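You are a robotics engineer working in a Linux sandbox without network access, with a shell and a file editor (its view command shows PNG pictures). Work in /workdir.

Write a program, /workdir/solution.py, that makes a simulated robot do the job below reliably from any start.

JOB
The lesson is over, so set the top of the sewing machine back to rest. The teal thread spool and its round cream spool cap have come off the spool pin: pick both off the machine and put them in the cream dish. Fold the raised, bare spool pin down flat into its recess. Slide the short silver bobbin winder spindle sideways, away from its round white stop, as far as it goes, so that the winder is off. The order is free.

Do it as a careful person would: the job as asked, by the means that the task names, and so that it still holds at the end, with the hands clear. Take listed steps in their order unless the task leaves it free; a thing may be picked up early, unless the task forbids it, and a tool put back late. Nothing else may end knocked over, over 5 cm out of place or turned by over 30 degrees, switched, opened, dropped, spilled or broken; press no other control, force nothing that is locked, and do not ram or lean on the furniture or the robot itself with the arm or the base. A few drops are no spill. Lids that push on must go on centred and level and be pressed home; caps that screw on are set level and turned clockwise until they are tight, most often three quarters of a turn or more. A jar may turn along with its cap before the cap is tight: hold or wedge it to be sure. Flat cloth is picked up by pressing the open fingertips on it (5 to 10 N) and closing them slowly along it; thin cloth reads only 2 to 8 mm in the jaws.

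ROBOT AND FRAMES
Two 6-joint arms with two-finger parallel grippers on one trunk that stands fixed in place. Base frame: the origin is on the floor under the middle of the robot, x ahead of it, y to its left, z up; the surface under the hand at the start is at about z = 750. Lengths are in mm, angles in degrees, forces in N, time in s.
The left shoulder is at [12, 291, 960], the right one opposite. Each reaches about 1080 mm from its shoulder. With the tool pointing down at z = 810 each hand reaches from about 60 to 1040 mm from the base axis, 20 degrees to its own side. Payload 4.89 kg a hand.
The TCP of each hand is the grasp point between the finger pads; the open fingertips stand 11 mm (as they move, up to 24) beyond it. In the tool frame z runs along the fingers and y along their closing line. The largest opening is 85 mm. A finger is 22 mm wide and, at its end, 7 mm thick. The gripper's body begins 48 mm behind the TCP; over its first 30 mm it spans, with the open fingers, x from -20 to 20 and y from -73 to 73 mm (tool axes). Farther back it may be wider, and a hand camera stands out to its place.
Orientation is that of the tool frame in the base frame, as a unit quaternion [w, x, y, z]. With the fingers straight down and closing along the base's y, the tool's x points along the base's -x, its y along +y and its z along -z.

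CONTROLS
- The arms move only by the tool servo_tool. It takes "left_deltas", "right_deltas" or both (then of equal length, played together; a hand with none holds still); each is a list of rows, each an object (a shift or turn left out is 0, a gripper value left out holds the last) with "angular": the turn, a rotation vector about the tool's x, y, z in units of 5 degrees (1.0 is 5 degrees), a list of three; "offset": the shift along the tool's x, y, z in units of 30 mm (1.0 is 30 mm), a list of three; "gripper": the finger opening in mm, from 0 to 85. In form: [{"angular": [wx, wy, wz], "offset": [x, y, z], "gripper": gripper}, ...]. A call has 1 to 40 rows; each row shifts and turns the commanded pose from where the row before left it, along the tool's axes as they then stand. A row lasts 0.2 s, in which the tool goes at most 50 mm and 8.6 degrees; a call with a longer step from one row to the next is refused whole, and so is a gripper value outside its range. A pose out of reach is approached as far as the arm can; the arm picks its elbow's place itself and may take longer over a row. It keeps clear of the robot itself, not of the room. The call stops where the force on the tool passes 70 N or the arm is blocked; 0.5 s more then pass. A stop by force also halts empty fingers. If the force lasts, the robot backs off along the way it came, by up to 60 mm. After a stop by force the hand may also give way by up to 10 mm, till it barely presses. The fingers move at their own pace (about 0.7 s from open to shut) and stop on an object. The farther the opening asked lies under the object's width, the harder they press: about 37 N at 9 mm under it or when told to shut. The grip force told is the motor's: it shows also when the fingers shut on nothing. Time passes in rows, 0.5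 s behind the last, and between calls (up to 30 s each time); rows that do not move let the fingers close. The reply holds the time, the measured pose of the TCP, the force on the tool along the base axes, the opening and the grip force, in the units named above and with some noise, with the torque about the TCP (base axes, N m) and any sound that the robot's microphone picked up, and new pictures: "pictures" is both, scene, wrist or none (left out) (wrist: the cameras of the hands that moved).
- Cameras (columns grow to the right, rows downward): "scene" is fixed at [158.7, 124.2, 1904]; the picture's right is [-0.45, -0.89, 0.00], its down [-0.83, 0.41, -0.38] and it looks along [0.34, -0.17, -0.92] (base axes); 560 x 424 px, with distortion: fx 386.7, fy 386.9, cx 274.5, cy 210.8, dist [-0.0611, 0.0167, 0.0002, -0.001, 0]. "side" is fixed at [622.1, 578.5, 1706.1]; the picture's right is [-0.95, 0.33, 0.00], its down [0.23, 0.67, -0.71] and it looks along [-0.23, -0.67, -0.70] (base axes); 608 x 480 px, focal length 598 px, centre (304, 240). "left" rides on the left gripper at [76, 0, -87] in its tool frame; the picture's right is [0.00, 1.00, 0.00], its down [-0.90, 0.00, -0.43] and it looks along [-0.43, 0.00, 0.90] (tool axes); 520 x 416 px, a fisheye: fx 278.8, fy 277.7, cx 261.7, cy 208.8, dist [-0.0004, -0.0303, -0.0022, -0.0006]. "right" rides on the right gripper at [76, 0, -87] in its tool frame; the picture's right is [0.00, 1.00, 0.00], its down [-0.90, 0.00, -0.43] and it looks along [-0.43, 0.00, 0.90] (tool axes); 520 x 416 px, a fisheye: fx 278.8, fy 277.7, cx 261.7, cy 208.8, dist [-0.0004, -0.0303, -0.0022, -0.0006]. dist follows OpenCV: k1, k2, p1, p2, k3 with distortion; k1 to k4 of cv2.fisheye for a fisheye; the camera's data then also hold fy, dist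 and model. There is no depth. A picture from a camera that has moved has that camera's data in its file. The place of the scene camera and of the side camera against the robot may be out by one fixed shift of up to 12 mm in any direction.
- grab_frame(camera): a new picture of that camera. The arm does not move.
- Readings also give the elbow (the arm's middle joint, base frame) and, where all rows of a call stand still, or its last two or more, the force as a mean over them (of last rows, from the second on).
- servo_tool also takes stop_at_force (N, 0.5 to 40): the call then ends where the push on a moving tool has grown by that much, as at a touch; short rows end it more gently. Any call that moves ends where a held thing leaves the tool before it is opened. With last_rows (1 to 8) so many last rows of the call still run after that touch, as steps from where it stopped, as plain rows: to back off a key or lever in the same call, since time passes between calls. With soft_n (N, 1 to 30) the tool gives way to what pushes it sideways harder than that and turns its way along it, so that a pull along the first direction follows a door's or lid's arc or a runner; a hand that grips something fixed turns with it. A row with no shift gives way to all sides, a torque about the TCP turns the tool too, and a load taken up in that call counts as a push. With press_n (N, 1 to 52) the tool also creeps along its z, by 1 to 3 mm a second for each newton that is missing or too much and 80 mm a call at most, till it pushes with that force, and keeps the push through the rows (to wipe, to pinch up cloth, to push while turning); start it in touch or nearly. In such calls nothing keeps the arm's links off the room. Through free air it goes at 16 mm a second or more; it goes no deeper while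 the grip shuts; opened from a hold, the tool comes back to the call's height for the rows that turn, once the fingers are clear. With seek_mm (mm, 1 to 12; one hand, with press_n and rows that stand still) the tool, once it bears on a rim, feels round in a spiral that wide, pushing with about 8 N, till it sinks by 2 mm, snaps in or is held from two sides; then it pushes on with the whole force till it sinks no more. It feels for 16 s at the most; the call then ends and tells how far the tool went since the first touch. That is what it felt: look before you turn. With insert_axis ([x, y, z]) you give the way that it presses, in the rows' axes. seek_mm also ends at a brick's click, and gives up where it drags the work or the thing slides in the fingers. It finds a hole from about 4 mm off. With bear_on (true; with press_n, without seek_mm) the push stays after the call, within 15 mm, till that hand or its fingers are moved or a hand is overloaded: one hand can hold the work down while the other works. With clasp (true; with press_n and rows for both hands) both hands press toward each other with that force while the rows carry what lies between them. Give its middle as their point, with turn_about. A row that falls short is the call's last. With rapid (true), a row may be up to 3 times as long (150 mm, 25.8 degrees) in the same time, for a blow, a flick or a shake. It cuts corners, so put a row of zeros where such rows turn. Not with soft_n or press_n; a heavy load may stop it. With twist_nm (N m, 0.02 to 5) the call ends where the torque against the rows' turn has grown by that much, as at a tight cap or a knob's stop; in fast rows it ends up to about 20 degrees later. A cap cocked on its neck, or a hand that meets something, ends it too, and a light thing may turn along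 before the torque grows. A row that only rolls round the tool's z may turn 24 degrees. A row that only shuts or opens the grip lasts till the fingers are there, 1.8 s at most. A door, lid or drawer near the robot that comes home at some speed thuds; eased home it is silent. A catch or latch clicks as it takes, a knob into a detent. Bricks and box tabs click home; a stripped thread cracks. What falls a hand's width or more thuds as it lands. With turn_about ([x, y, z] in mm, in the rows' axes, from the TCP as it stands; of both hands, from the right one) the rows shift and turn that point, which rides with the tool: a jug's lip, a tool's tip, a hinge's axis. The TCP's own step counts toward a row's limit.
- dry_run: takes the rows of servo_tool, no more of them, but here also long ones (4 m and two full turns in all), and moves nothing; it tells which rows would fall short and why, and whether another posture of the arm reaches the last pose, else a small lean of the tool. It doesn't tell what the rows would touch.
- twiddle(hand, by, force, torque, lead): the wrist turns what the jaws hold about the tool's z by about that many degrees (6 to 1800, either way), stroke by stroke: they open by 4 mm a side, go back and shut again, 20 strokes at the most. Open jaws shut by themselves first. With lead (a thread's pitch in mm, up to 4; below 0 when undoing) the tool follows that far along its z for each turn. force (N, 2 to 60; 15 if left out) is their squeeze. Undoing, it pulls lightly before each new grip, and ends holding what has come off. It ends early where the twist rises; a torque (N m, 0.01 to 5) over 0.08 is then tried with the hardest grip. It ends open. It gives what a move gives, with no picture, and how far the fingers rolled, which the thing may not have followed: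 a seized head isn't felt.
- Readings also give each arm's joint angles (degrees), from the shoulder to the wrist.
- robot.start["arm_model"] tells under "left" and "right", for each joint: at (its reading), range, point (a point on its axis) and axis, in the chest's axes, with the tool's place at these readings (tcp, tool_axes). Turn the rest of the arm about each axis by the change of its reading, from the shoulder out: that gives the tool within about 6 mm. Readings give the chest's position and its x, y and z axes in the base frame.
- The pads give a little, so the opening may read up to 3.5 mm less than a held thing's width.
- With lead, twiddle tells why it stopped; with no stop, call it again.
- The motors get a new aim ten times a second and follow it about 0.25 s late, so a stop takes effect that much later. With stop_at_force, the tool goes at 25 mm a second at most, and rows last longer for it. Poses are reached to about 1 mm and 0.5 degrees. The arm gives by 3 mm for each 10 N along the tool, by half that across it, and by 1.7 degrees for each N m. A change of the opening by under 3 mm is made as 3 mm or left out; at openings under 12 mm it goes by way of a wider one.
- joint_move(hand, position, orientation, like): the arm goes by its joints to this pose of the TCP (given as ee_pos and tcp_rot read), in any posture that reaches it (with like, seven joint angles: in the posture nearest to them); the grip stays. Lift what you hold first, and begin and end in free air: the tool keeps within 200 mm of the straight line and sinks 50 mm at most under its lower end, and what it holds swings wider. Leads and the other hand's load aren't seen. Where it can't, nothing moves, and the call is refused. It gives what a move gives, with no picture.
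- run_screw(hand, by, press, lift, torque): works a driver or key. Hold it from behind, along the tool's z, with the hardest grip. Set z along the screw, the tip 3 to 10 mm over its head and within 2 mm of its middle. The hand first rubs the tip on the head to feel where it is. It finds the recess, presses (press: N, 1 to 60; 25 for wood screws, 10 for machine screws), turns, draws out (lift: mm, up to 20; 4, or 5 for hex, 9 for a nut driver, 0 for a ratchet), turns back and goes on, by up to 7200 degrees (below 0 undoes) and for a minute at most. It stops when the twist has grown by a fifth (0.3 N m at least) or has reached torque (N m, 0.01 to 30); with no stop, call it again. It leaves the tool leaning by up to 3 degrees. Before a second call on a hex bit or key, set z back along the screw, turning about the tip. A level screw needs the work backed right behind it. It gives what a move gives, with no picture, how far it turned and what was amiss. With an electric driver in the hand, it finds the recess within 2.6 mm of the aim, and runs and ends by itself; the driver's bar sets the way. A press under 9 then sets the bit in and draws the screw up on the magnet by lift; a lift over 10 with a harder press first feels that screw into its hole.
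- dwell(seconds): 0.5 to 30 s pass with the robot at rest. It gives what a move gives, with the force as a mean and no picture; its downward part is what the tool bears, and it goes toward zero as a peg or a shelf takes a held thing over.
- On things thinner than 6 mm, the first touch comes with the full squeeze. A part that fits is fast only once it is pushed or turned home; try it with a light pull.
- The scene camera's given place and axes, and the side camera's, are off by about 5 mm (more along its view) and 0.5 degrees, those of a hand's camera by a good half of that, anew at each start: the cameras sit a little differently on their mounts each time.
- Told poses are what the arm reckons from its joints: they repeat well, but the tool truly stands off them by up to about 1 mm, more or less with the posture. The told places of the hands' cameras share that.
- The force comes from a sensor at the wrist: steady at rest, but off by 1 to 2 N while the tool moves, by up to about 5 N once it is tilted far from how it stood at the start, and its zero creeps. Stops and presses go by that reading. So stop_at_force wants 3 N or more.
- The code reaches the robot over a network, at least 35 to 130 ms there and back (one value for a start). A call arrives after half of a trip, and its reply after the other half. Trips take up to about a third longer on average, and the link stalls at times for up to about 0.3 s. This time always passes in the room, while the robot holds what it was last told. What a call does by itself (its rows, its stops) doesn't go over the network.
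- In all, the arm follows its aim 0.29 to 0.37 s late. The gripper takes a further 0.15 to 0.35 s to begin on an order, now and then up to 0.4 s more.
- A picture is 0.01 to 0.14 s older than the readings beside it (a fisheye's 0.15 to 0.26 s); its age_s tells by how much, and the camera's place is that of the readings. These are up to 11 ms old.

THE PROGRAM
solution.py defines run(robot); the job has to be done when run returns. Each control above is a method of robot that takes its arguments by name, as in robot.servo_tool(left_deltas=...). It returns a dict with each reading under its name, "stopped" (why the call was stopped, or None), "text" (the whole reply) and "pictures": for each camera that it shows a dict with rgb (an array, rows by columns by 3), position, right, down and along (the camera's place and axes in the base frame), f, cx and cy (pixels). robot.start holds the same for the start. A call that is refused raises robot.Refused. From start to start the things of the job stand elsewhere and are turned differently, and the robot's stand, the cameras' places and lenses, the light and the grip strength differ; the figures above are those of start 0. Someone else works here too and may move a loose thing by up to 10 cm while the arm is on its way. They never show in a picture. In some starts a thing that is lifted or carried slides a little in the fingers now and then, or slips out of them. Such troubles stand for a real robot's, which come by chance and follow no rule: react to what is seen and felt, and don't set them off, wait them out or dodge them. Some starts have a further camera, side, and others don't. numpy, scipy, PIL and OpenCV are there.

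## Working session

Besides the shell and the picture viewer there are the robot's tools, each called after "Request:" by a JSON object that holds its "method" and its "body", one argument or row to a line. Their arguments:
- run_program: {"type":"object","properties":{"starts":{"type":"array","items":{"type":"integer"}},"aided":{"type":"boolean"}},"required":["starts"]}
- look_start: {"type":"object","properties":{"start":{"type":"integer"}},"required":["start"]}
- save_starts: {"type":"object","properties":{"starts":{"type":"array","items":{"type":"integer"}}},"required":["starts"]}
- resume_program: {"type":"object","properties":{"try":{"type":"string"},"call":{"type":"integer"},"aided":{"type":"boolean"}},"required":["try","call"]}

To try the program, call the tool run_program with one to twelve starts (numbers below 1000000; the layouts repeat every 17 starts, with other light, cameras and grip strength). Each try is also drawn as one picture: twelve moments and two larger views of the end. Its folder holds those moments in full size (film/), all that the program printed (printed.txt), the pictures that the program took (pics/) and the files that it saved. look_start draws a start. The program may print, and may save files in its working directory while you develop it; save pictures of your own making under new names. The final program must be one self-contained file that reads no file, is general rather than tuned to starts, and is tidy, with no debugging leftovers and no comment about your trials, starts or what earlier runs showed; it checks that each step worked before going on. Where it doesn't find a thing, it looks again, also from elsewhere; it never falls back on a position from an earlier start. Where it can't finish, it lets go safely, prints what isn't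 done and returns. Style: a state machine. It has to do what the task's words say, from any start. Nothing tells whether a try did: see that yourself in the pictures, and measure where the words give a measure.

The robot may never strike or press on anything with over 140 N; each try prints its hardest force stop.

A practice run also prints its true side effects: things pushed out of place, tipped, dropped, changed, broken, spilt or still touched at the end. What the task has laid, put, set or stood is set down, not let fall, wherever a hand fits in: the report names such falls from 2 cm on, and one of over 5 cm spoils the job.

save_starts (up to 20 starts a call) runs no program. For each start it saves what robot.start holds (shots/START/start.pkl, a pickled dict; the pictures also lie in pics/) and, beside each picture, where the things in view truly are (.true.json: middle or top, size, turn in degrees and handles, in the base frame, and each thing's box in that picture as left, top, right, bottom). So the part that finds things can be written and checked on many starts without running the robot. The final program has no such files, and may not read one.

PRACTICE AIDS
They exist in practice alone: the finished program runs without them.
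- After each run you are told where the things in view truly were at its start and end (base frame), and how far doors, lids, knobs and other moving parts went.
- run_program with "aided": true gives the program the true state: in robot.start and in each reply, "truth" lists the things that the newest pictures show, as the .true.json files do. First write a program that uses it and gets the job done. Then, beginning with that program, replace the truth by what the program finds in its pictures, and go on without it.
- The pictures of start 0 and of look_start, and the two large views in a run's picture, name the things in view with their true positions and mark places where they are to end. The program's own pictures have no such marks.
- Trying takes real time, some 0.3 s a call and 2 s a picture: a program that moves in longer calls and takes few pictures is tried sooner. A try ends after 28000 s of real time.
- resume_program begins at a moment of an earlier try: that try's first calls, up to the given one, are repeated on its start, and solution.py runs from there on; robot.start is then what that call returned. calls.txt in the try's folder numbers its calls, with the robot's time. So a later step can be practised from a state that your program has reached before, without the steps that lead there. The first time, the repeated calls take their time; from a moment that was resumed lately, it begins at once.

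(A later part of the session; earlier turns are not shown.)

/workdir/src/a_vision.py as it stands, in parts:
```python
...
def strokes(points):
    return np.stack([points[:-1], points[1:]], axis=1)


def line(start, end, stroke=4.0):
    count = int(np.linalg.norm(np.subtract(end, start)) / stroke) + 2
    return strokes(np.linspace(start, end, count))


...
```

```bash
cd /workdir && ls -la . src dev && cat src/a_vision.py
```

```text
.:
total 40
drwxr-xr-x  8 agent agent 4096 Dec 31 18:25 .
drwxr-xr-x 22 root  root  4096 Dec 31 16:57 ..
drwxr-xr-x  2 agent agent 4096 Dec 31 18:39 dev
drwxr-xr-x  2 agent agent 4096 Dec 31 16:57 pics
drwxr-xr-x 29 agent agent 4096 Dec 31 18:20 runs
drwxr-xr-x 19 agent agent 4096 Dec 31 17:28 shots
-rw-r--r--  1 agent agent 6552 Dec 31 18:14 solution.py
drwxr-xr-x  2 agent agent 4096 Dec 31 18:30 src
drwxr-xr-x  3 agent agent 4096 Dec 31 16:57 start0

dev:
total 273112
drwxr-xr-x 2 agent agent      4096 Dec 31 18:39 .
drwxr-xr-x 8 agent agent      4096 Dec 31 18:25 ..
-rw-r--r-- 1 agent agent      2409 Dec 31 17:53 ba.py
-rw-r--r-- 1 agent agent      2570 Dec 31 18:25 cal.pkl
-rw-r--r-- 1 agent agent      2768 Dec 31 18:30 cal2.pkl
-rw-r--r-- 1 agent agent       248 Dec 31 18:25 data.py
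-rw-r--r-- 1 agent agent       941 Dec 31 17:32 e1.py
-rw-r--r-- 1 agent agent      2841 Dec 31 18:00 e10.py
-rw-r--r-- 1 agent agent      4278 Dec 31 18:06 e11.py
-rw-r--r-- 1 agent agent      4445 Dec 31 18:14 e12.py
-rw-r--r-- 1 agent agent      1879 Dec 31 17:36 e2.py
-rw-r--r-- 1 agent agent      1251 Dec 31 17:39 e3.py
-rw-r--r-- 1 agent agent      1254 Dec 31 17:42 e4.py
-rw-r--r-- 1 agent agent       976 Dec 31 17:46 e5.py
-rw-r--r-- 1 agent agent      2958 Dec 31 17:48 e6.py
-rw-r--r-- 1 agent agent      2218 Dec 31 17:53 e7.py
-rw-r--r-- 1 agent agent       422 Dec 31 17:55 e8.py
-rw-r--r-- 1 agent agent       845 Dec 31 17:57 e9.py
-rw-r--r-- 1 agent agent      2321 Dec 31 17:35 geo.py
-rw-r--r-- 1 agent agent      1158 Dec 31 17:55 hd.py
-rw-r--r-- 1 agent agent      2107 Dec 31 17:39 lib.py
-rw-r--r-- 1 agent agent   2394007 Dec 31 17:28 m_left_0.png
-rw-r--r-- 1 agent agent   2319747 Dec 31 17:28 m_left_1.png
-rw-r--r-- 1 agent agent   2419819 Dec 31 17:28 m_right_0.png
-rw-r--r-- 1 agent agent   2301654 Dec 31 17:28 m_right_1.png
-rw-r--r-- 1 agent agent   2907417 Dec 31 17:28 m_scene_0.png
-rw-r--r-- 1 agent agent   2565155 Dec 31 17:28 m_scene_1.png
-rw-r--r-- 1 agent agent   3705324 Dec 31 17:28 m_side_0.png
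-rw-r--r-- 1 agent agent   3349830 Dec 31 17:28 m_side_1.png
-rw-r--r-- 1 agent agent       655 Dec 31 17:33 mont.py
-rw-r--r-- 1 agent agent       176 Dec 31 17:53 q0.npy
-rw-r--r-- 1 agent agent 252655435 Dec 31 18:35 spots.pkl
-rw-r--r-- 1 agent agent       870 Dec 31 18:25 t1.py
-rw-r--r-- 1 agent agent       845 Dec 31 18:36 t10.py
-rw-r--r-- 1 agent agent       907 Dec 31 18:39 t11.py
-rw-r--r-- 1 agent agent      1068 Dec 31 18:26 t2.py
-rw-r--r-- 1 agent agent       653 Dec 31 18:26 t3.py
-rw-r--r-- 1 agent agent      1310 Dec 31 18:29 t4.py
-rw-r--r-- 1 agent agent       957 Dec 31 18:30 t5.py
-rw-r--r-- 1 agent agent      1391 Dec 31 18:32 t6.py
-rw-r--r-- 1 agent agent      1910 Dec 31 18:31 t7.py
-rw-r--r-- 1 agent agent      1631 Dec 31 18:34 t8.py
-rw-r--r-- 1 agent agent      1049 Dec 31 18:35 t9.py
-rw-r--r-- 1 agent agent       746 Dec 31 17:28 truth.py
-rw-r--r-- 1 agent agent   2082185 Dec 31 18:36 v.png
-rw-r--r-- 1 agent agent   2782670 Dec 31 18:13 v2.png
-rw-r--r-- 1 agent agent      5155 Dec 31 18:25 vis0.py

src:
total 32
drwxr-xr-x 2 agent agent  4096 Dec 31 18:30 .
drwxr-xr-x 8 agent agent  4096 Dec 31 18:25 ..
-rw-r--r-- 1 agent agent 20802 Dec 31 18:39 a_vision.py
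"""Sets the top of a sewing machine back to rest, with the left hand and its camera.

Lengths are in mm, angles in degrees, forces in N. The machine's own frame has its origin on
the top face, over the hinge of the spool pin: x points to the machine's rear, y along the
recess and z up.
"""
from collections import Counter
from dataclasses import dataclass
from itertools import product

import cv2
import numpy as np
from scipy.optimize import least_squares
from scipy.spatial.transform import Rotation

UP = np.array([0.0, 0.0, 1.0])

# The robot.
TABLE_Z = 750.0
CAMERA_AT = np.array([76.0, 0.0, -87.0])
CAMERA_AXES = np.array([[0.0, 1.0, 0.0], [-0.903, 0.0, -0.430], [-0.430, 0.0, 0.903]]).T
MOUNT_SPREAD = np.array([3.0, 3.0, 3.0, 0.35, 0.35, 0.35])
WIDE_OPEN = 85.0

# The machine, in its own frame. A box is its lowest and its highest corner.
MACHINE_HEIGHT = 294.5
RECESS = np.array([[-25.0, -4.0, -26.5], [24.0, 124.0, 0.0]])
HEAD = np.array([[-88.0, -128.0, -150.0], [37.0, 245.0, 0.0]])
BED = np.array([[-110.0, -135.0, -MACHINE_HEIGHT], [54.0, 259.0, -222.5]])
FITTINGS = np.array([
    [[-108.0, -128.0, -222.5], [35.0, 20.0, -35.0]],      # pillar with its dials
    [[-65.0, 170.0, -222.5], [10.0, 240.0, -150.0]],      # needle and foot
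    [[-62.0, -154.0, -96.0], [16.0, -128.0, -19.0]],      # handwheel
    [[-135.0, 62.0, -263.0], [-110.0, 112.0, -247.0]],    # handle of the drawer
    [[-41.0, -90.0, 0.0], [-18.0, -46.0, 18.0]],          # winder and its stop
    [[-5.5, -5.5, -9.0], [5.5, 5.5, 3.0]],                # hinge of the spool pin
])
HINGE = np.array([0.0, 0.0, -2.5])
PIN_LENGTH, PIN_RADIUS, PIN_RAISED = 92.0, 3.0, 80.0
SPINDLE_ON = np.array([-34.2, -57.0, 0.0])
SPINDLE_TRAVEL, SPINDLE_RADIUS = 7.0, 3.0

# The loose things.
SPOOL_RADIUS, SPOOL_LENGTH = 13.0, 48.0
THREAD_RADIUS, THREAD_LENGTH = 11.8, 39.0
CAP_RADIUS, CAP_HEIGHT, CAP_HUB = 21.5, 13.0, 11.0
DISH_RADIUS, DISH_HEIGHT, DISH_FLOOR = 57.3, 34.0, 7.0


# ------------------------------------------------------------------------------- geometry

def unit(vectors):
    return vectors / (np.linalg.norm(vectors, axis=-1, keepdims=True) + 1e-12)


def turn(axis, angle):
    return Rotation.from_euler(axis, angle, degrees=True).as_matrix()


def direction(yaw, rise=0.0):
    return turn('z', yaw) @ turn('y', -rise)[:, 0]


def wrap(angle, period):
    return (angle + period / 2) % period - period / 2


def spacing(a, b):
    """The level distance between two points."""
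    return float(np.linalg.norm((a - b)[:2]))


def over(box, point, margin=0.0):
    return bool(np.all(point[:2] > box[0, :2] - margin) and np.all(point[:2] < box[1, :2] + margin))


def box_distance(box, points):
    """The distance from a box, below zero inside it."""
    beyond = np.maximum(box[0] - points, points - box[1])
    return np.linalg.norm(np.maximum(beyond, 0), axis=-1) + np.minimum(beyond.max(axis=-1), 0)


def rod_distance(start, end, points):
    along = end - start
    share = np.clip((points - start) @ along / (along @ along), 0, 1)
    return np.linalg.norm(points - start - share[..., None] * along, axis=-1)


def dish_distance(dish, points):
    """The distance from the wall of the dish, given the middle of its rim."""
    section = np.stack([np.linalg.norm((points - dish)[..., :2], axis=-1), (points - dish)[..., 2]], axis=-1)
    return rod_distance(np.array([40.0, DISH_FLOOR - DISH_HEIGHT]), np.array([DISH_RADIUS, 0.0]), section) - 2


def pin_point(angle, along, above=0.0):
    """A point that turns with the spool pin, in the machine's frame."""
    return HINGE + turn('x', angle) @ [0.0, along, above]


def tip_reach(opening):
    """How far the fingertips stand beyond the TCP."""
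    return np.sqrt(57.15 ** 2 - (opening / 2 - 4.9) ** 2) - 32.04


@dataclass
class Machine:
    origin: np.ndarray
    yaw: float

    def to_base(self, points):
        return np.asarray(points, float) @ turn('z', self.yaw).T + self.origin

    def to_own(self, points):
        return (points - self.origin) @ turn('z', self.yaw)

    @property
    def table_z(self):
        return self.origin[2] - MACHINE_HEIGHT

    def distance(self, points):
        """The distance from the machine with its pin raised, below zero inside it."""
        own = self.to_own(points)
        open_recess = RECESS + [[0, 0, 0], [0, 0, 100]]
        head = np.maximum(box_distance(HEAD, own), -box_distance(open_recess, own))
        pin = rod_distance(HINGE, pin_point(PIN_RAISED, PIN_LENGTH), own) - PIN_RADIUS
        return np.min([head, pin] + [box_distance(box, own) for box in (BED, *FITTINGS)], axis=0)

    def supports(self, eye, ray, height):
        """The points of a ray, in sight of the eye, that lie `height` over a face to rest on."""
        table = np.array([[-900.0, -900.0], [900.0, 900.0]])
        points = []
        for face, level in ((RECESS, RECESS[0, 2]), (HEAD, 0.0), (BED, BED[1, 2]), (table, BED[0, 2])):
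            reach = (self.origin[2] + level + height - eye[2]) / min(ray[2], -1e-6)
            point = eye + reach * ray
            if 0 < reach < 900 and over(face, self.to_own(point)):
                if self.distance(np.linspace(eye, point, 150)).min() > -7:
                    points.append(point)
        return points


@dataclass
class Thing:
    """A spool or a cap: its middle and the direction of its axis."""
    centre: np.ndarray
    axis: np.ndarray


# ------------------------------------------------------------------------------- pictures

class View:
    """A picture from the hand's fisheye camera, with the place from which it was taken."""

    def __init__(self, picture, opening, mount):
        red, green, blue = cv2.split(cv2.GaussianBlur(picture['rgb'].astype(np.float32), (0, 0), 0.6))
        self.pale = blue
        self.teal = np.minimum(green, blue) - red
        self.teal_mask = (self.teal > 0.13 * (green + red) + 4).astype(np.uint8)
        self.focal = np.array([picture['f'], picture['fy']])
        self.middle = np.array([picture['cx'], picture['cy']])
        self.lens = np.r_[np.asarray(picture['dist'])[::-1], 1.0]
        told_axes = np.stack([picture['right'], picture['down'], picture['along']], axis=1)
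        self.told = np.array(picture['position'], float), Rotation.from_matrix(told_axes).as_matrix()
        self.opening = opening
        self.remount(mount)

    def remount(self, mount):
        """Corrects the told place of the camera by a shift and a turn in its own axes."""
        position, axes = self.told
        self.eye = position + axes @ mount[:3]
        self.axes = axes @ Rotation.from_rotvec(mount[3:], degrees=True).as_matrix()

    def pixels(self, points):
        local = (points - self.eye) @ self.axes
        radius = np.hypot(local[..., 0], local[..., 1]) + 1e-9
        angle = np.minimum(np.arctan2(radius, local[..., 2]), 1.4)
        bent = angle * np.polyval(self.lens, angle ** 2)
        return self.middle + self.focal * local[..., :2] * (bent / radius)[..., None]

    def ray(self, pixel):
        offset = (pixel - self.middle) / self.focal
        bent = angle = np.linalg.norm(offset)
        for _ in range(10):
            angle = bent / np.polyval(self.lens, angle ** 2)
        return self.axes @ np.r_[unit(offset) * np.sin(angle), np.cos(angle)]

    def sample(self, image, points):
        pixels = self.pixels(points).astype(np.float32)
        return cv2.remap(image, pixels, None, cv2.INTER_LINEAR, borderMode=cv2.BORDER_REPLICATE)

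    def shows(self, points):
        """Which points lie inside the picture and are not behind the gripper."""
        pixels = self.pixels(points)
        shown = np.all((pixels > 2) & (pixels < np.array(self.pale.shape[::-1]) - 3), axis=-1)
        shown &= np.linalg.norm((pixels - self.middle) / self.focal, axis=-1) < 0.98
        rays = (points - self.eye) @ self.axes @ CAMERA_AXES.T
        for finger_side in (11.0, -11.0):
            hit = CAMERA_AT + rays * (finger_side - CAMERA_AT[0]) / np.minimum(rays[..., :1], -1e-6)
            back = tip_reach(self.opening) + 4 - hit[..., 2]
            aside = np.abs(hit[..., 1]) - self.opening / 2
            shown &= ~((back > 0) & (aside > -4) & (aside < 14 + 0.6 * back) | (back > 55))
        return shown


# An outline is an array of short strokes (count, 2, 3), each with its bright side on its left.

def strokes(points):
    return np.stack([points[:-1], points[1:]], axis=1)


def line(start, end, stroke=4.0):
    count = int(np.linalg.norm(np.subtract(end, start)) / stroke) + 2
    return strokes(np.linspace(start, end, count))


def arc(centre, radius, first, last, count):
    angles = np.radians(np.linspace(first, last, count + 1))
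    radius = radius / np.cos((angles[1] - angles[0]) / 2)
    return strokes(np.asarray(centre) + radius * np.c_[np.cos(angles), np.sin(angles), 0 * angles])


def trace_edges(view, image, outline, reach):
    """Seeks each stroke's edge within `reach` pixels. Returns camera rays and their contrasts."""
    middles = outline.mean(axis=1)
    sights = middles - view.eye
    pixel = np.linalg.norm(sights, axis=1, keepdims=True) / view.focal[0]
    across = unit(np.cross(outline[:, 1] - outline[:, 0], sights)) * pixel
    offsets = np.arange(-3 * reach - 3, 3 * reach + 4) / 3
    profiles = view.sample(image, middles[:, None] + offsets[:, None] * across[:, None])
    rises = profiles[:, 6:] - profiles[:, :-6]
    best = rises.argmax(axis=1)
    peak = np.clip(best, 2, rises.shape[1] - 3)
    before, rise, after = (rises[np.arange(len(peak)), peak + k] for k in (-2, 0, 2))
    shifts = offsets[peak + 3] + (before - after) / np.minimum(before - 2 * rise + after, -1e-3) / 3
    rays = (sights + shifts[:, None] * across) @ view.axes
    return unit(rays), np.where((best == peak) & view.shows(middles), rise, 0.0)


def fit_outline(views, outline_of, guess, spread, reaches, channel='pale', mount=None):
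    """Fits the parameters of an outline to the edges in the views.

    With `mount` the camera's mounting is fitted too, as six further parameters.
    Returns the parameters and the share of the visible strokes that lie on an edge.
    """
    size = len(guess)
    values = prior = np.asarray(guess, float)
    if mount is not None:
        values, prior, spread = np.r_[guess, mount], np.r_[guess, np.zeros(6)], np.r_[spread, MOUNT_SPREAD]

    def misses(trial):
        result = []
        for view, (rays, contrasts) in zip(views, traced):
            if mount is not None:
                view.remount(trial[size:])
            outline = outline_of(trial[:size], view)
            normals = unit(np.cross(outline[:, 1] - outline[:, 0], outline[:, 0] - view.eye))
            result.append(((rays @ view.axes.T * normals).sum(axis=1) * view.focal[0])[contrasts > 5])
        return np.concatenate(result)

    def costs(trial):
        scaled = misses(trial) / 0.6
        return np.r_[0.6 * np.sign(scaled) * np.sqrt(np.log1p(scaled ** 2)), (trial - prior) / spread]

    for reach in reaches:
        traced = [trace_edges(view, getattr(view, channel), outline_of(values[:size], view), reach)
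                  for view in views]
        values = least_squares(costs, values, x_scale=np.minimum(spread, 3.0), max_nfev=30).x
    on_edge = np.sum(np.abs(misses(values)) < 1.0)
    shown = [view.shows(outline_of(values[:size], view).mean(axis=1)) for view in views]
    return values, on_edge / max(np.sum(shown), 0.5 * np.size(shown))


class Plan:
    """A level plane as a view shows it, for matching outlines all over it."""

    def __init__(self, view, middle, half_size, cell):
        steps = np.arange(-half_size, half_size, cell)
        self.cell = cell
        self.points = middle + np.stack(np.meshgrid(steps, steps, [0.0], indexing='ij'), axis=-1)[:, :, 0]
        pale = view.sample(view.pale, self.points)
        slopes = np.stack(np.gradient(cv2.GaussianBlur(pale, (0, 0), 0.7)), axis=-1)
        slopes /= np.linalg.norm(slopes, axis=-1, keepdims=True) + 0.03 * pale[..., None] + 1.0
        self.slopes = (slopes * view.shows(self.points)[..., None]).astype(np.float32)

    def match(self, outline):
        """How well the outline's strokes meet edges, for each place of its origin: -1 to 1."""
        cells = np.round(outline.mean(axis=1)[:, :2] / self.cell).astype(int)
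        normals = unit(np.cross(UP, outline[:, 1] - outline[:, 0]))[:, :2] / len(outline)
        half = np.abs(cells).max()
        kernel = np.zeros((2 * half + 1, 2 * half + 1, 2), np.float32)
        np.add.at(kernel, tuple((cells + half).T), normals)
        return sum(cv2.filter2D(self.slopes[..., k], -1, kernel[..., k], borderType=cv2.BORDER_CONSTANT)
                   for k in (0, 1))

    def peaks(self, scores, count, least):
        """The best local maxima, as (score, point)."""
        local = (scores == cv2.dilate(scores, np.ones((9, 9), np.uint8))) & (scores > least)
        return sorted(zip(scores[local], self.points[local]), key=lambda peak: -peak[0])[:count]


# ---------------------------------------------------------------------- finding the things

MACHINE_OUTLINE = np.concatenate([
    line((34.5, -120, 0), (34.5, -24, 0)),                # rear edge
    line((34.5, 146, 0), (34.5, 238, 0)),
    line((36.8, -14, 2.7), (36.8, 135, 2.7)),             # carrying handle
    line((-58, -128, 0), (28, -128, 0)),                  # ends
    line((28, 245.1, 0), (-58, 245.1, 0)),
    line((-25.1, 6, 0), (-25.1, 118, 0)),                 # front edge of the recess
    line((-39, 210.7, 0), (-60, 210.7, 0), 3.0),          # slot of the take-up lever
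    line((-60, 214.4, 0), (-39, 214.4, 0), 3.0),
    arc((4.2, 188, 1.5), 5.2, 360, 0, 10),                # thread guide
    arc((-34.2, -52.1, 0), 6.5, 170, 10, 7),              # slot of the winder
])
DISH_OUTLINE = arc((0, 0, 0), DISH_RADIUS, 0, 360, 60)
CAP_HOLE_OUTLINE = arc((0, 0, 0), 2.4, 360, 0, 12)


def fit_machine(views, machine, height_spread, reaches, mount=None):
    """Returns the fitted machine, the fitted camera mounting and the quality of the fit."""
    values, quality = fit_outline(
        views, lambda pose, view: Machine(pose[:3], pose[3]).to_base(MACHINE_OUTLINE),
        np.r_[machine.origin, machine.yaw], [30.0, 30.0, height_spread, 10.0], reaches, mount=mount)
    return Machine(values[:3], values[3]), values[4:], quality


def find_machine(view):
    plan = Plan(view, np.r_[view.eye[:2] + [100, 0], TABLE_Z + MACHINE_HEIGHT], 400, 4.0)
    guesses = [(score, Machine(point, yaw)) for yaw in np.arange(-180.0, 180.0, 3.0)
               for score, point in plan.peaks(plan.match(MACHINE_OUTLINE @ turn('z', yaw).T), 1, 0.15)]
    guesses.sort(key=lambda guess: -guess[0])
    fits = [fit_machine([view], guess, 6.0, (7, 4, 3)) for _, guess in guesses[:5]]
    machine, _, quality = max(fits, key=lambda fit: fit[2], default=(None, None, 0.0))
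    return machine if quality > 0.55 else None


def fit_dish(view, centre):
    return fit_outline([view], lambda place, _: DISH_OUTLINE + place, centre, [20.0, 20.0, 1.0], (6, 3))


def find_dish(view, machine):
    """The middle of the dish's rim."""
    plan = Plan(view, np.r_[view.eye[:2], machine.table_z + DISH_HEIGHT], 480, 3.0)
    fits = [fit_dish(view, point) for _, point in plan.peaks(plan.match(DISH_OUTLINE), 4, 0.2)
            if not over(BED, machine.to_own(point))]
    centre, quality = max(fits, key=lambda fit: fit[1], default=(None, 0.0))
    return centre if quality > 0.6 else None


def thread_outline(pose, view):
    """The border of the thread that a view shows of a spool at (x, y, z, yaw, rise)."""
    centre, axis = pose[:3], direction(*pose[3:])
    towards = view.eye - centre
    towards = towards - axis * (towards @ axis)
    limit = np.arccos(min(THREAD_RADIUS / np.linalg.norm(towards), 0.9))
    ends, sweep = np.linspace(1, -1, 13), np.linspace(1, -1, 9)
    lengthwise = np.r_[np.ones(9), ends[1:], -np.ones(8), -ends[1:]] * THREAD_LENGTH / 2
    around = np.r_[sweep, -np.ones(12), -sweep[1:], np.ones(12)] * limit
    radial = (np.outer(np.cos(around), unit(towards)) + np.outer(np.sin(around), unit(np.cross(axis, towards))))
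    return strokes(centre + np.outer(lengthwise, axis) + THREAD_RADIUS * radial)


def overlap(view, blob, pose):
    """Intersection over union of a teal blob and the thread of a spool at a pose."""
    drawn = np.zeros_like(blob)
    corners = np.round(8 * view.pixels(thread_outline(pose, view)[:, 0])).astype(np.int32)
    cv2.fillPoly(drawn, [corners], 1, shift=3)
    return np.count_nonzero(drawn & blob) / max(np.count_nonzero(drawn | blob), 1)


def find_spool(views, machine):
    """Seeks the spool in the last view and fits it to all of them."""
    view = views[-1]
    count, labels, stats, middles = cv2.connectedComponentsWithStats(view.teal_mask)
    best, best_quality = None, 0.6
    for label in np.flatnonzero(stats[1:, cv2.CC_STAT_AREA] > 60) + 1:
        blob, ray = (labels == label).astype(np.uint8), view.ray(middles[label])
        poses = [np.r_[point, yaw, 0.0] for point in machine.supports(view.eye, ray, SPOOL_RADIUS)
                 for yaw in range(0, 180, 15)]
        poses += [np.r_[point, 0.0, 90.0] for point in machine.supports(view.eye, ray, SPOOL_LENGTH / 2)]
        scores = [overlap(view, blob, pose) for pose in poses]
        if max(scores, default=0.0) < 0.5:
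            continue
        pose, quality = fit_outline(views, thread_outline, poses[int(np.argmax(scores))],
                                    [15.0, 15.0, 3.0, 20.0, 6.0], (12, 6, 3), channel='teal')
        if quality > best_quality and overlap(view, blob, pose) > 0.65:
            best, best_quality = Thing(pose[:3], direction(*pose[3:])), quality
    return best


def cap_likeness(view, hub):
    """Over 1 for a round dark hole in a smooth pale disc that ends at the cap's radius."""
    angles = np.linspace(0, 2 * np.pi, 32, endpoint=False)
    points = hub + np.arange(26.0)[:, None, None] * np.c_[np.cos(angles), np.sin(angles), 0 * angles]
    rings = view.sample(view.pale, points)
    rings /= np.median(rings[5:15]) + 1.0
    hole = rings[:2].mean()
    if hole > 0.8 or np.percentile(rings[5] - hole, 10) < 0.6 * (1 - hole):
        return 0.0
    drops = rings[:-3] - rings[3:]
    roughness = np.percentile(np.abs(drops[8:13]).max(axis=0), 60)
    border = np.percentile(drops[16:22].max(axis=0), 25)
    return border / max(roughness + 0.01, 0.05) if view.shows(points[-1]).mean() > 0.6 else 0.0


def spot_cap(view, machine):
    """The cap's hub as one view tells it, over the face that suits it best."""
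    near, wide = (cv2.GaussianBlur(view.pale, (0, 0), size) for size in (0.8, 4.0))
    darkness = (wide - near) / (wide + 25)
    darkest = darkness == cv2.dilate(darkness, np.ones((7, 7), np.uint8))
    spots = np.argwhere(darkest & (darkness > 0.08) & (wide > 40))
    hubs = [hub for spot in spots for hub in machine.supports(view.eye, view.ray(spot[::-1]), CAP_HUB)]
    scores = [cap_likeness(view, hub) for hub in hubs]
    if max(scores, default=0.0) < 1.0:
        return None
    hub = hubs[int(np.argmax(scores))]
    return fit_outline([view], lambda place, _: CAP_HOLE_OUTLINE + place, hub, [3.0, 3.0, 0.1], (2, 2))[0]


def find_cap(views, machine):
    """Crosses the lines of sight to the cap's hub; with only one, it lies on a face."""
    sightings = [(view.eye, hub) for view in views for hub in [spot_cap(view, machine)] if hub is not None]
    if not sightings:
        return None
    last = sightings[-1][1]

    def misses(point):
        return np.concatenate([np.cross(point - eye, unit(hub - eye)) for eye, hub in sightings]
                              + [0.05 * (point - last)])

    crossing = least_squares(misses, last)
    hub = crossing.x if np.abs(crossing.fun).max() < 4 else last
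    return Thing(hub - (CAP_HUB - CAP_HEIGHT / 2) * UP, UP)


def pin_angle(view, machine):
    """The angle of a spool pin that lies in or just over its recess; None if it isn't there."""
    def outline(angle, _):
        root, tip = (machine.to_base(pin_point(angle[0], along)) for along in (12.0, PIN_LENGTH - 4))
        side = PIN_RADIUS * unit(np.cross(tip - root, view.eye - root))
        return np.concatenate([line(root + side, tip + side), line(tip - side, root - side)])

    angle, quality = fit_outline([view], outline, [0.0], [20.0], (4, 3))
    return angle[0] if quality > 0.6 else None


def winder_gap(view, machine):
    """How much of the dark slot lies open on the spindle's off side."""
    steps = np.arange(SPINDLE_RADIUS, SPINDLE_RADIUS + SPINDLE_TRAVEL + 1, 0.25)
    slot = SPINDLE_ON + np.outer(steps, [0.0, 1.0, 0.0])
    inside, beside = view.sample(view.pale, machine.to_base([slot, slot + [-12.0, -8.0, 0.0]]))
    return 0.25 * np.count_nonzero(inside < 0.33 * np.median(beside))
```

```bash
cd /workdir && cat dev/lib.py dev/e12.py; cat dev/t11.py dev/t6.py dev/data.py
```

```text
import numpy as np, cv2, pickle
from scipy.spatial.transform import Rotation as Rot
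def quatR(q): return Rot.from_quat([q[1],q[2],q[3],q[0]]).as_matrix()
def down(yaw=0.0, pitch=0.0, roll=0.0):
    R0=np.diag([-1.0,1.0,-1.0])
    return Rot.from_euler('z',yaw,degrees=True).as_matrix()@R0@Rot.from_euler('y',pitch,degrees=True).as_matrix()@Rot.from_euler('x',roll,degrees=True).as_matrix()
class Arm:
    def __init__(s,robot,hand):
        s.r=robot; s.h=hand; s.last=robot.start
    @property
    def p(s): return np.array(s.last[s.h+'_ee_pos'],float)
    @property
    def R(s): return quatR(s.last[s.h+'_tcp_rot'])
    @property
    def F(s): return np.array(s.last[s.h+'_contact_force'],float)
    @property
    def opening(s): return s.last[s.h+'_opening']
    def rows(s,way,step=40.0,turn=8.0,grip=None):
        p,R=s.p,s.R; out=[]
        for P,Q in way:
            Q=R if Q is None else Q; P=np.array(P,float)
            rv=Rot.from_matrix(R.T@Q).as_rotvec()
            n=int(max(1,np.ceil(np.linalg.norm(P-p)/step),np.ceil(np.degrees(np.linalg.norm(rv))/turn)))
            d=(P-p)/n; dR=Rot.from_rotvec(rv/n).as_matrix()
            for i in range(n):
                row={'offset':list(map(float,R.T@d/30)),'angular':list(map(float,np.degrees(rv/n)/5))}
                if grip is not None: row['gripper']=grip
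                out.append(row); R=R@dR
            p=P
        return out
    def servo(s,rows,**kw):
        for i in range(0,len(rows),40):
            s.last=s.r.servo_tool(**{s.h+'_deltas':rows[i:i+40]},**kw)
            if s.last['stopped']: break
        return s.last
    def go(s,P,Q=None,step=40.0,grip=None,hold=0,**kw):
        return s.servo(s.rows([(P,Q)],step=step,grip=grip)+[{}]*hold,**kw)
    def grip(s,w,**kw): return s.servo([{'gripper':w}],**kw)
    def pic(s):
        return s.r.grab_frame(camera=s.h)['pictures'][s.h]
    def say(s,t=''): print(t,'t',s.last['time'],'p',s.p,'F',s.F,'T',s.last[s.h+'_ft_torque'],'open',s.opening,'gf',s.last[s.h+'_grip_force'],'stop',s.last['stopped'])
def T(robot):
    return {t['name']:t for t in robot.start['truth']}
LOG=[]; MSG=[]
def tip(w): return 11+np.sqrt(57.15**2-(w/2-4.9)**2)-43.04
def at(P,R,w): return np.array(P,float)-R[:,2]*tip(w)
def tp(): return np.round(A.p+A.R[:,2]*tip(A.opening),1)
def say(n): MSG.append((n,tp(),A.F,A.opening,A.last['left_grip_force'],(A.last['stopped'] or '')[:70]))
K={}
def pic(label):
    A.servo([{}]); r=rb.grab_frame(camera='left')
    for x in r['truth']: K[x['name']]=x
    LOG.append((label,r['pictures']['left'],dict(K),[x['name'] for x in r['truth']],A.opening))
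    MSG.append(('  #',label,c('spool cap'),K['spool cap']['tilt'],c('thread spool'),c('button dish'),K['spool pin']['pivot'],K['spool pin']['now'],K.get('bobbin winder',{}).get('now'),A.opening))
def c(n): return np.array(K[n]['centre'])
def run(robot):
    global A,rb
    rb=robot; K.update(T(robot))
    A=Arm(robot,'left'); B=Arm(robot,'right')
    B.go([300,-420,1320]); A.last=B.last
    try: main()
    finally: pickle.dump(LOG,open('log.pkl','wb')); open('msg.txt','w').write('\n'.join(' '.join(map(str,m)) for m in MSG))
def drag(P,z,d):
    R=down(-90,-20); w=14
    P=np.array([P[0],P[1]-10,z+3.8])
    A.go(at(P+[0,3,10],R,w),R,grip=w)
    A.go(at(P+[0,0,-6],R,w),R,step=2,stop_at_force=3); say('on')
    A.go(A.p+[0,0,-1.5],R)
    A.servo([{'offset':list(R.T@np.array([d[0],d[1],0])/30/8)}]*8); say('drag')
    A.go(A.p+[0,5,30],R)
def place(off,R,w,z):
    D=at([*(c('button dish')[:2]+off),z],R,w)
    A.go([D[0],D[1],A.p[2]],R); A.go(D+[0,0,170],R); pic('dish high')
    D=at([*(c('button dish')[:2]+off),z],R,w); A.go(D+[0,0,170],R); A.go(D+[0,0,60],R); pic('dish low')
    D=at([*(c('button dish')[:2]+off),z],R,w); A.go(D+[0,0,60],R); A.go(D+[0,0,25],R)
    A.go(D+[0,0,-15],R,step=3,stop_at_force=3); say('set'); pic('set')
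    A.grip(w+7); A.go(A.p+[0,0,110],R,grip=w+7); pic('placed'); A.go([A.p[0],A.p[1],1170],R)
def main():
    A.go([590,70,1250],down()); pic('v0')
    X,Y,_=K['spool pin']['pivot']
    A.go([X-40,Y+60,1175],down(0,-25)); pic('v1')
    A.go([X,Y+60,1170],down(0,0)); pic('v2')
    A.go([X,Y+70,1170],down(-90,-10)); pic('v3')
    sp=c('thread spool')
    drag(sp,1040,[X-5-sp[0],Y+57-sp[1]])
    A.go([X-10,Y+75,1170],down(-90,-10)); A.go([X+10,Y+65,1165],down(0,0),grip=85); pic('well'); sp=c('thread spool')
    R=down(0,-25); w=57
    G=at([X-4.5,sp[1],1033],R,w)
    A.go(G-R[:,2]*120,R,grip=w); A.go(G-R[:,2]*25,R); pic('near spool')
    A.go(G,R,step=2,stop_at_force=3); say('down')
    A.go(A.p-R[:,2]*1.0,R)
    A.grip(42); say('grip')
    A.go(A.p+[-3,0,16],R,step=8); A.go(A.p-R[:,2]*65,R,step=15); say('lift'); pic('lifted spool')
    place(np.array([-15,0]),down(),48,772)
    A.go([X+10,Y+65,1165],down(0,0),grip=85); pic('well')
    A.go([X,Y+100,1165],down(-90,-20)); cap=c('spool cap')
    drag([X-0.6,cap[1]],1030.7,[X-1-cap[0],Y+76-cap[1]])
    A.go([X-10,Y+85,1170],down(-90,-10)); A.go([X+10,Y+65,1165],down(0,0),grip=85); pic('well'); cap=c('spool cap')
    R=down(0,-20); w=55
    G=at([cap[0],cap[1],1022.5],R,w)
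    A.go(G-R[:,2]*120,R,grip=w); A.go(G-R[:,2]*30,R); pic('near cap')
    A.go(G,R,step=2,stop_at_force=3); say('down')
    A.go(A.p-R[:,2]*0.8,R)
    A.grip(37); say('grip')
    A.go(A.p+[0,0,28],R,step=10); A.go(A.p-R[:,2]*65,R,step=15); say('lift'); pic('lifted cap')
    s=(c('thread spool')-c('button dish'))[0]
    place(np.array([s+35 if s<0 else s-35,0]),down(0,-20),43,762)
    # pin
    R=down(0,0); w=0
    A.go([X+10,Y+65,1165],down(0,0),grip=85); pic('well'); X,Y,_=K['spool pin']['pivot']
    A.go(at([X,Y-12,1150],R,w),R,grip=0)
    r=80
    def arc(a): 
        a=np.radians(a); return at([X,Y+r*np.cos(a)-3*np.sin(a)-6.5,1042+r*np.sin(a)+3*np.cos(a)],R,w)
    A.go(arc(90),R)
    for a in range(80,-1,-16):
        A.go(arc(a),R,step=4,stop_at_force=30); say('arc %d'%a)
    A.go(A.p+[0,0,-5],R,step=1,stop_at_force=8); say('flat')
    A.go(A.p+[0,0,40],R); A.go([X+10,Y+10,1130],down(0,0),grip=85); pic('pin done'); X,Y,_=K['spool pin']['pivot']
    R=down(-90,-15); w=20
    S=np.array([X-34.3,Y-57,0])
    A.go(at(S+[0,0,1100],R,w),R,grip=w); pic('winder')
    A.go(at(S+[0,0,1065],R,w),R); A.go(at(S+[0,0,1052],R,w),R,step=5,stop_at_force=5); say('at spindle')
    A.grip(0); say('grip')
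    for i in range(8):
        A.servo([{'offset':list(R.T@np.array([0,1.5,0])/30)}]); say('slide')
        if abs(A.F[1])>12: break
    A.grip(20); say('open'); A.go(A.p+[0,0,50],R); pic('winder done')
    A.go([X-20,Y-30,1120],down(0,-5),grip=85); pic('end')
import sys; sys.path[:0]=['/workdir/dev','/workdir/src']
from data import *; from a_vision import *
np.set_printoptions(precision=2,suppress=True,linewidth=220)
R=runs(); cal=pickle.load(open('/workdir/dev/cal2.pkl','rb'))
for s,L in R.items():
    o,yaw,mount=cal[s]; m=Machine(o,yaw); out=[]
    for lab,k in (('v2',0),('well',-1),('pin done',0),('end',0),('winder',0),('winder done',0)):
        l=[l for l in L if l[0]==lab][k]; v=View(l[1],l[4],mount); m2,_,q=fit_machine([v],m,0.3,(4,3))
        a=pin_angle(v,m2); out.append('%s %.1f q%.2f'%('  -- ' if a is None else '%5.1f'%a,winder_gap(v,m2),q))
    l=[l for l in L if l[0]=='set']; 
    print('%2d'%s,' | '.join(out),[round(fit_dish(View(x[1],x[4],mount),np.array(x[2]['button dish']['centre'])+[0,0,17])[1],2).item() for x in l],[round(fit_dish(View(x[1],x[4],mount),np.array(x[2]['button dish']['centre'])+[15,10,17])[1],2).item() for x in l])
import sys,time,warnings; sys.path[:0]=['/workdir/dev','/workdir/src']; warnings.simplefilter('ignore')
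from data import *; from a_vision import *
np.set_printoptions(precision=2,suppress=True,linewidth=220)
R=runs(); cal=pickle.load(open('/workdir/dev/cal2.pkl','rb'))
def tr(l,n): return np.array(l[2][n]['centre'])
import collections
D=collections.defaultdict(list); S=collections.defaultdict(list); tt=[]
for s,L in R.items():
    o,yaw,mount=cal[s]; m=Machine(o,yaw); off=o-(np.array(L[1][2]['spool pin']['pivot'])+[0,0,2.5]); c=collections.Counter()
    V={}
    for l in L:
        key=l[0]+str(c[l[0]]); c[l[0]]+=1; v=View(l[1],l[4],mount); V[key]=v
        for k,vs in [(key,[v])]+([('two',[V['v20'],v])] if key=='v30' else []):
            if k.startswith(('near','lifted','set')): continue
            t=time.time(); cp=find_cap(vs,m); tt.append(time.time()-t); sp=find_spool(vs,m)
            for T,x,n in ((D,cp,'spool cap'),(S,sp,'thread spool')):
                e=np.full(3,np.nan) if x is None else x.centre-tr(l,n)-off
                if np.linalg.norm(e[:2])>12: print('FALSE',s,k,n,m.to_own(x.centre)); e=e*np.nan
                T[k].append(e)
for T in (D,S):
  for k,a in T.items():
    a=np.array(a)
    if np.isnan(a[:,0]).sum()<17: print('%-12s miss %2d'%(k,np.isnan(a[:,0]).sum()),np.nanmean(a,0),np.nanstd(a,0),np.nanmax(np.abs(a),0))
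  print()
print(np.mean(tt))
import pickle,glob,numpy as np
def runs(pat='/workdir/runs/01[234]_*'):
    out={}
    for d in sorted(glob.glob(pat),key=lambda s:int(s.split('start')[1])):
        out[int(d.split('start')[1])]=pickle.load(open(d+'/log.pkl','rb'))
    return out
```

```bash
cd /workdir && python - <<'E'
import re
p='src/a_vision.py'; s=open(p).read()
s=s.replace("""        return np.concatenate([line(root + side, tip + side), line(tip - side, root - side)])
""","""        return np.concatenate([strokes(np.linspace(root + side, tip + side, 20)),
                               strokes(np.linspace(tip - side, root - side, 20))])
""")
open(p,'w').write(s)
E
python dev/t11.py; ls runs | tail -30; ls runs/014* | head -30
```

```text
 1   --  8.0 q0.94 |   --  8.0 q0.95 |   --  8.0 q0.89 |   2.5 2.2 q0.88 |   --  8.0 q0.72 |   --  2.2 q0.78 [0.83, 1.0] [0.1, 0.06]
 2   --  8.0 q0.94 |   --  7.8 q0.95 |   --  8.0 q0.89 |   1.9 1.8 q0.82 |   --  8.0 q0.67 |   --  1.8 q0.73 [0.83, 1.0] [0.07, 0.07]
 3   --  8.0 q0.92 |   --  7.8 q0.95 |   --  8.0 q0.89 |   2.0 2.0 q0.84 |   --  8.0 q0.70 |   --  1.8 q0.74 [0.83, 0.98] [0.1, 0.07]
 4   --  8.0 q0.89 |   --  8.0 q0.90 |   --  8.0 q0.86 |   2.5 0.0 q0.83 |   --  8.0 q0.70 |   --  2.2 q0.76 [0.8, 0.83] [0.1, 0.1]
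 5   --  8.0 q0.95 |   --  7.8 q0.95 |   --  8.0 q0.88 |   1.4 2.0 q0.82 |   --  8.0 q0.70 |   --  2.0 q0.75 [0.77, 0.91] [0.07, 0.07]
 6   --  8.0 q0.94 |   --  7.8 q0.95 |   --  8.0 q0.88 |   2.0 0.8 q0.85 |   --  8.0 q0.70 |   --  2.2 q0.74 [0.77, 0.9] [0.03, 0.07]
 7   --  8.0 q0.86 |   --  8.0 q0.90 |   --  8.0 q0.85 |   2.1 2.0 q0.84 |   --  8.0 q0.72 |   --  2.0 q0.75 [0.8, 1.0] [0.1, 0.13]
 8   --  8.0 q0.88 |   --  8.0 q0.92 |   --  8.0 q0.84 |   --  1.8 q0.88 |   --  8.0 q0.74 |   --  2.5 q0.79 [0.73, 0.97] [0.03, 0.13]
 9   --  8.0 q0.91 |   --  8.0 q0.95 |   --  8.0 q0.88 |   1.9 2.2 q0.86 |   --  8.0 q0.72 |   --  2.0 q0.77 [0.8, 0.94] [0.07, 0.07]
10   --  8.0 q0.94 |   --  8.0 q0.95 |   --  8.0 q0.87 |   1.4 1.0 q0.85 |   --  8.0 q0.73 |   --  2.5 q0.78 [0.77, 0.17] [0.1, 0.03]
11   --  8.0 q0.94 |   --  8.0 q0.96 |   --  8.0 q0.91 |   2.6 2.2 q0.81 |   --  8.0 q0.63 |   --  2.8 q0.65 [0.77, 0.9] [0.07, 0.07]
12   --  8.0 q0.94 |   --  8.0 q0.96 |   --  8.0 q0.90 |   1.9 2.0 q0.82 |   --  8.0 q0.70 |   --  3.0 q0.73 [0.77, 0.87] [0.1, 0.17]
13   --  7.8 q0.89 |   --  7.8 q0.90 |   --  8.0 q0.84 |   --  2.2 q0.82 |   --  8.0 q0.69 |   --  2.8 q0.73 [0.8, 0.62] [0.1, 0.07]
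14   --  8.0 q0.93 |   --  7.8 q0.95 |   --  8.0 q0.88 |   1.5 1.8 q0.83 |   --  8.0 q0.73 |   --  1.5 q0.74 [0.7, 0.93] [0.03, 0.17]
15   --  8.0 q0.93 |   --  8.0 q0.94 |   --  8.0 q0.85 |   --  2.0 q0.85 |   --  8.0 q0.69 |   --  2.0 q0.76 [0.8, 0.91] [0.07, 0.07]
16   --  8.0 q0.91 |   --  7.8 q0.90 |   --  8.0 q0.88 |   2.4 2.0 q0.85 |   --  8.0 q0.70 |   --  2.2 q0.74 [0.8, 0.66] [0.07, 0.1]
17   --  7.8 q0.82 |   --  7.8 q0.85 |   --  8.0 q0.80 |   2.3 2.2 q0.81 |   --  8.0 q0.72 |   --  1.8 q0.75 [0.77, 0.94] [0.1, 0.07]
002_start0
003_start0
004_start0
005_start0
006_start0
007_start0
008_start0
009_start0
010_start0
011_start0
012_start1
012_start2
012_start3
013_start4
013_start5
013_start6
013_start7
013_start8
013_start9
014_start10
014_start11
014_start12
014_start13
014_start14
014_start15
014_start16
014_start17
runs/014_start10:
calls.txt
film
film.png
log.pkl
msg.txt
pics
printed.txt
solution.py

runs/014_start11:
calls.txt
film
film.png
log.pkl
msg.txt
pics
printed.txt
solution.py

runs/014_start12:
calls.txt
film
film.png
log.pkl
msg.txt
pics
printed.txt
solution.py
```

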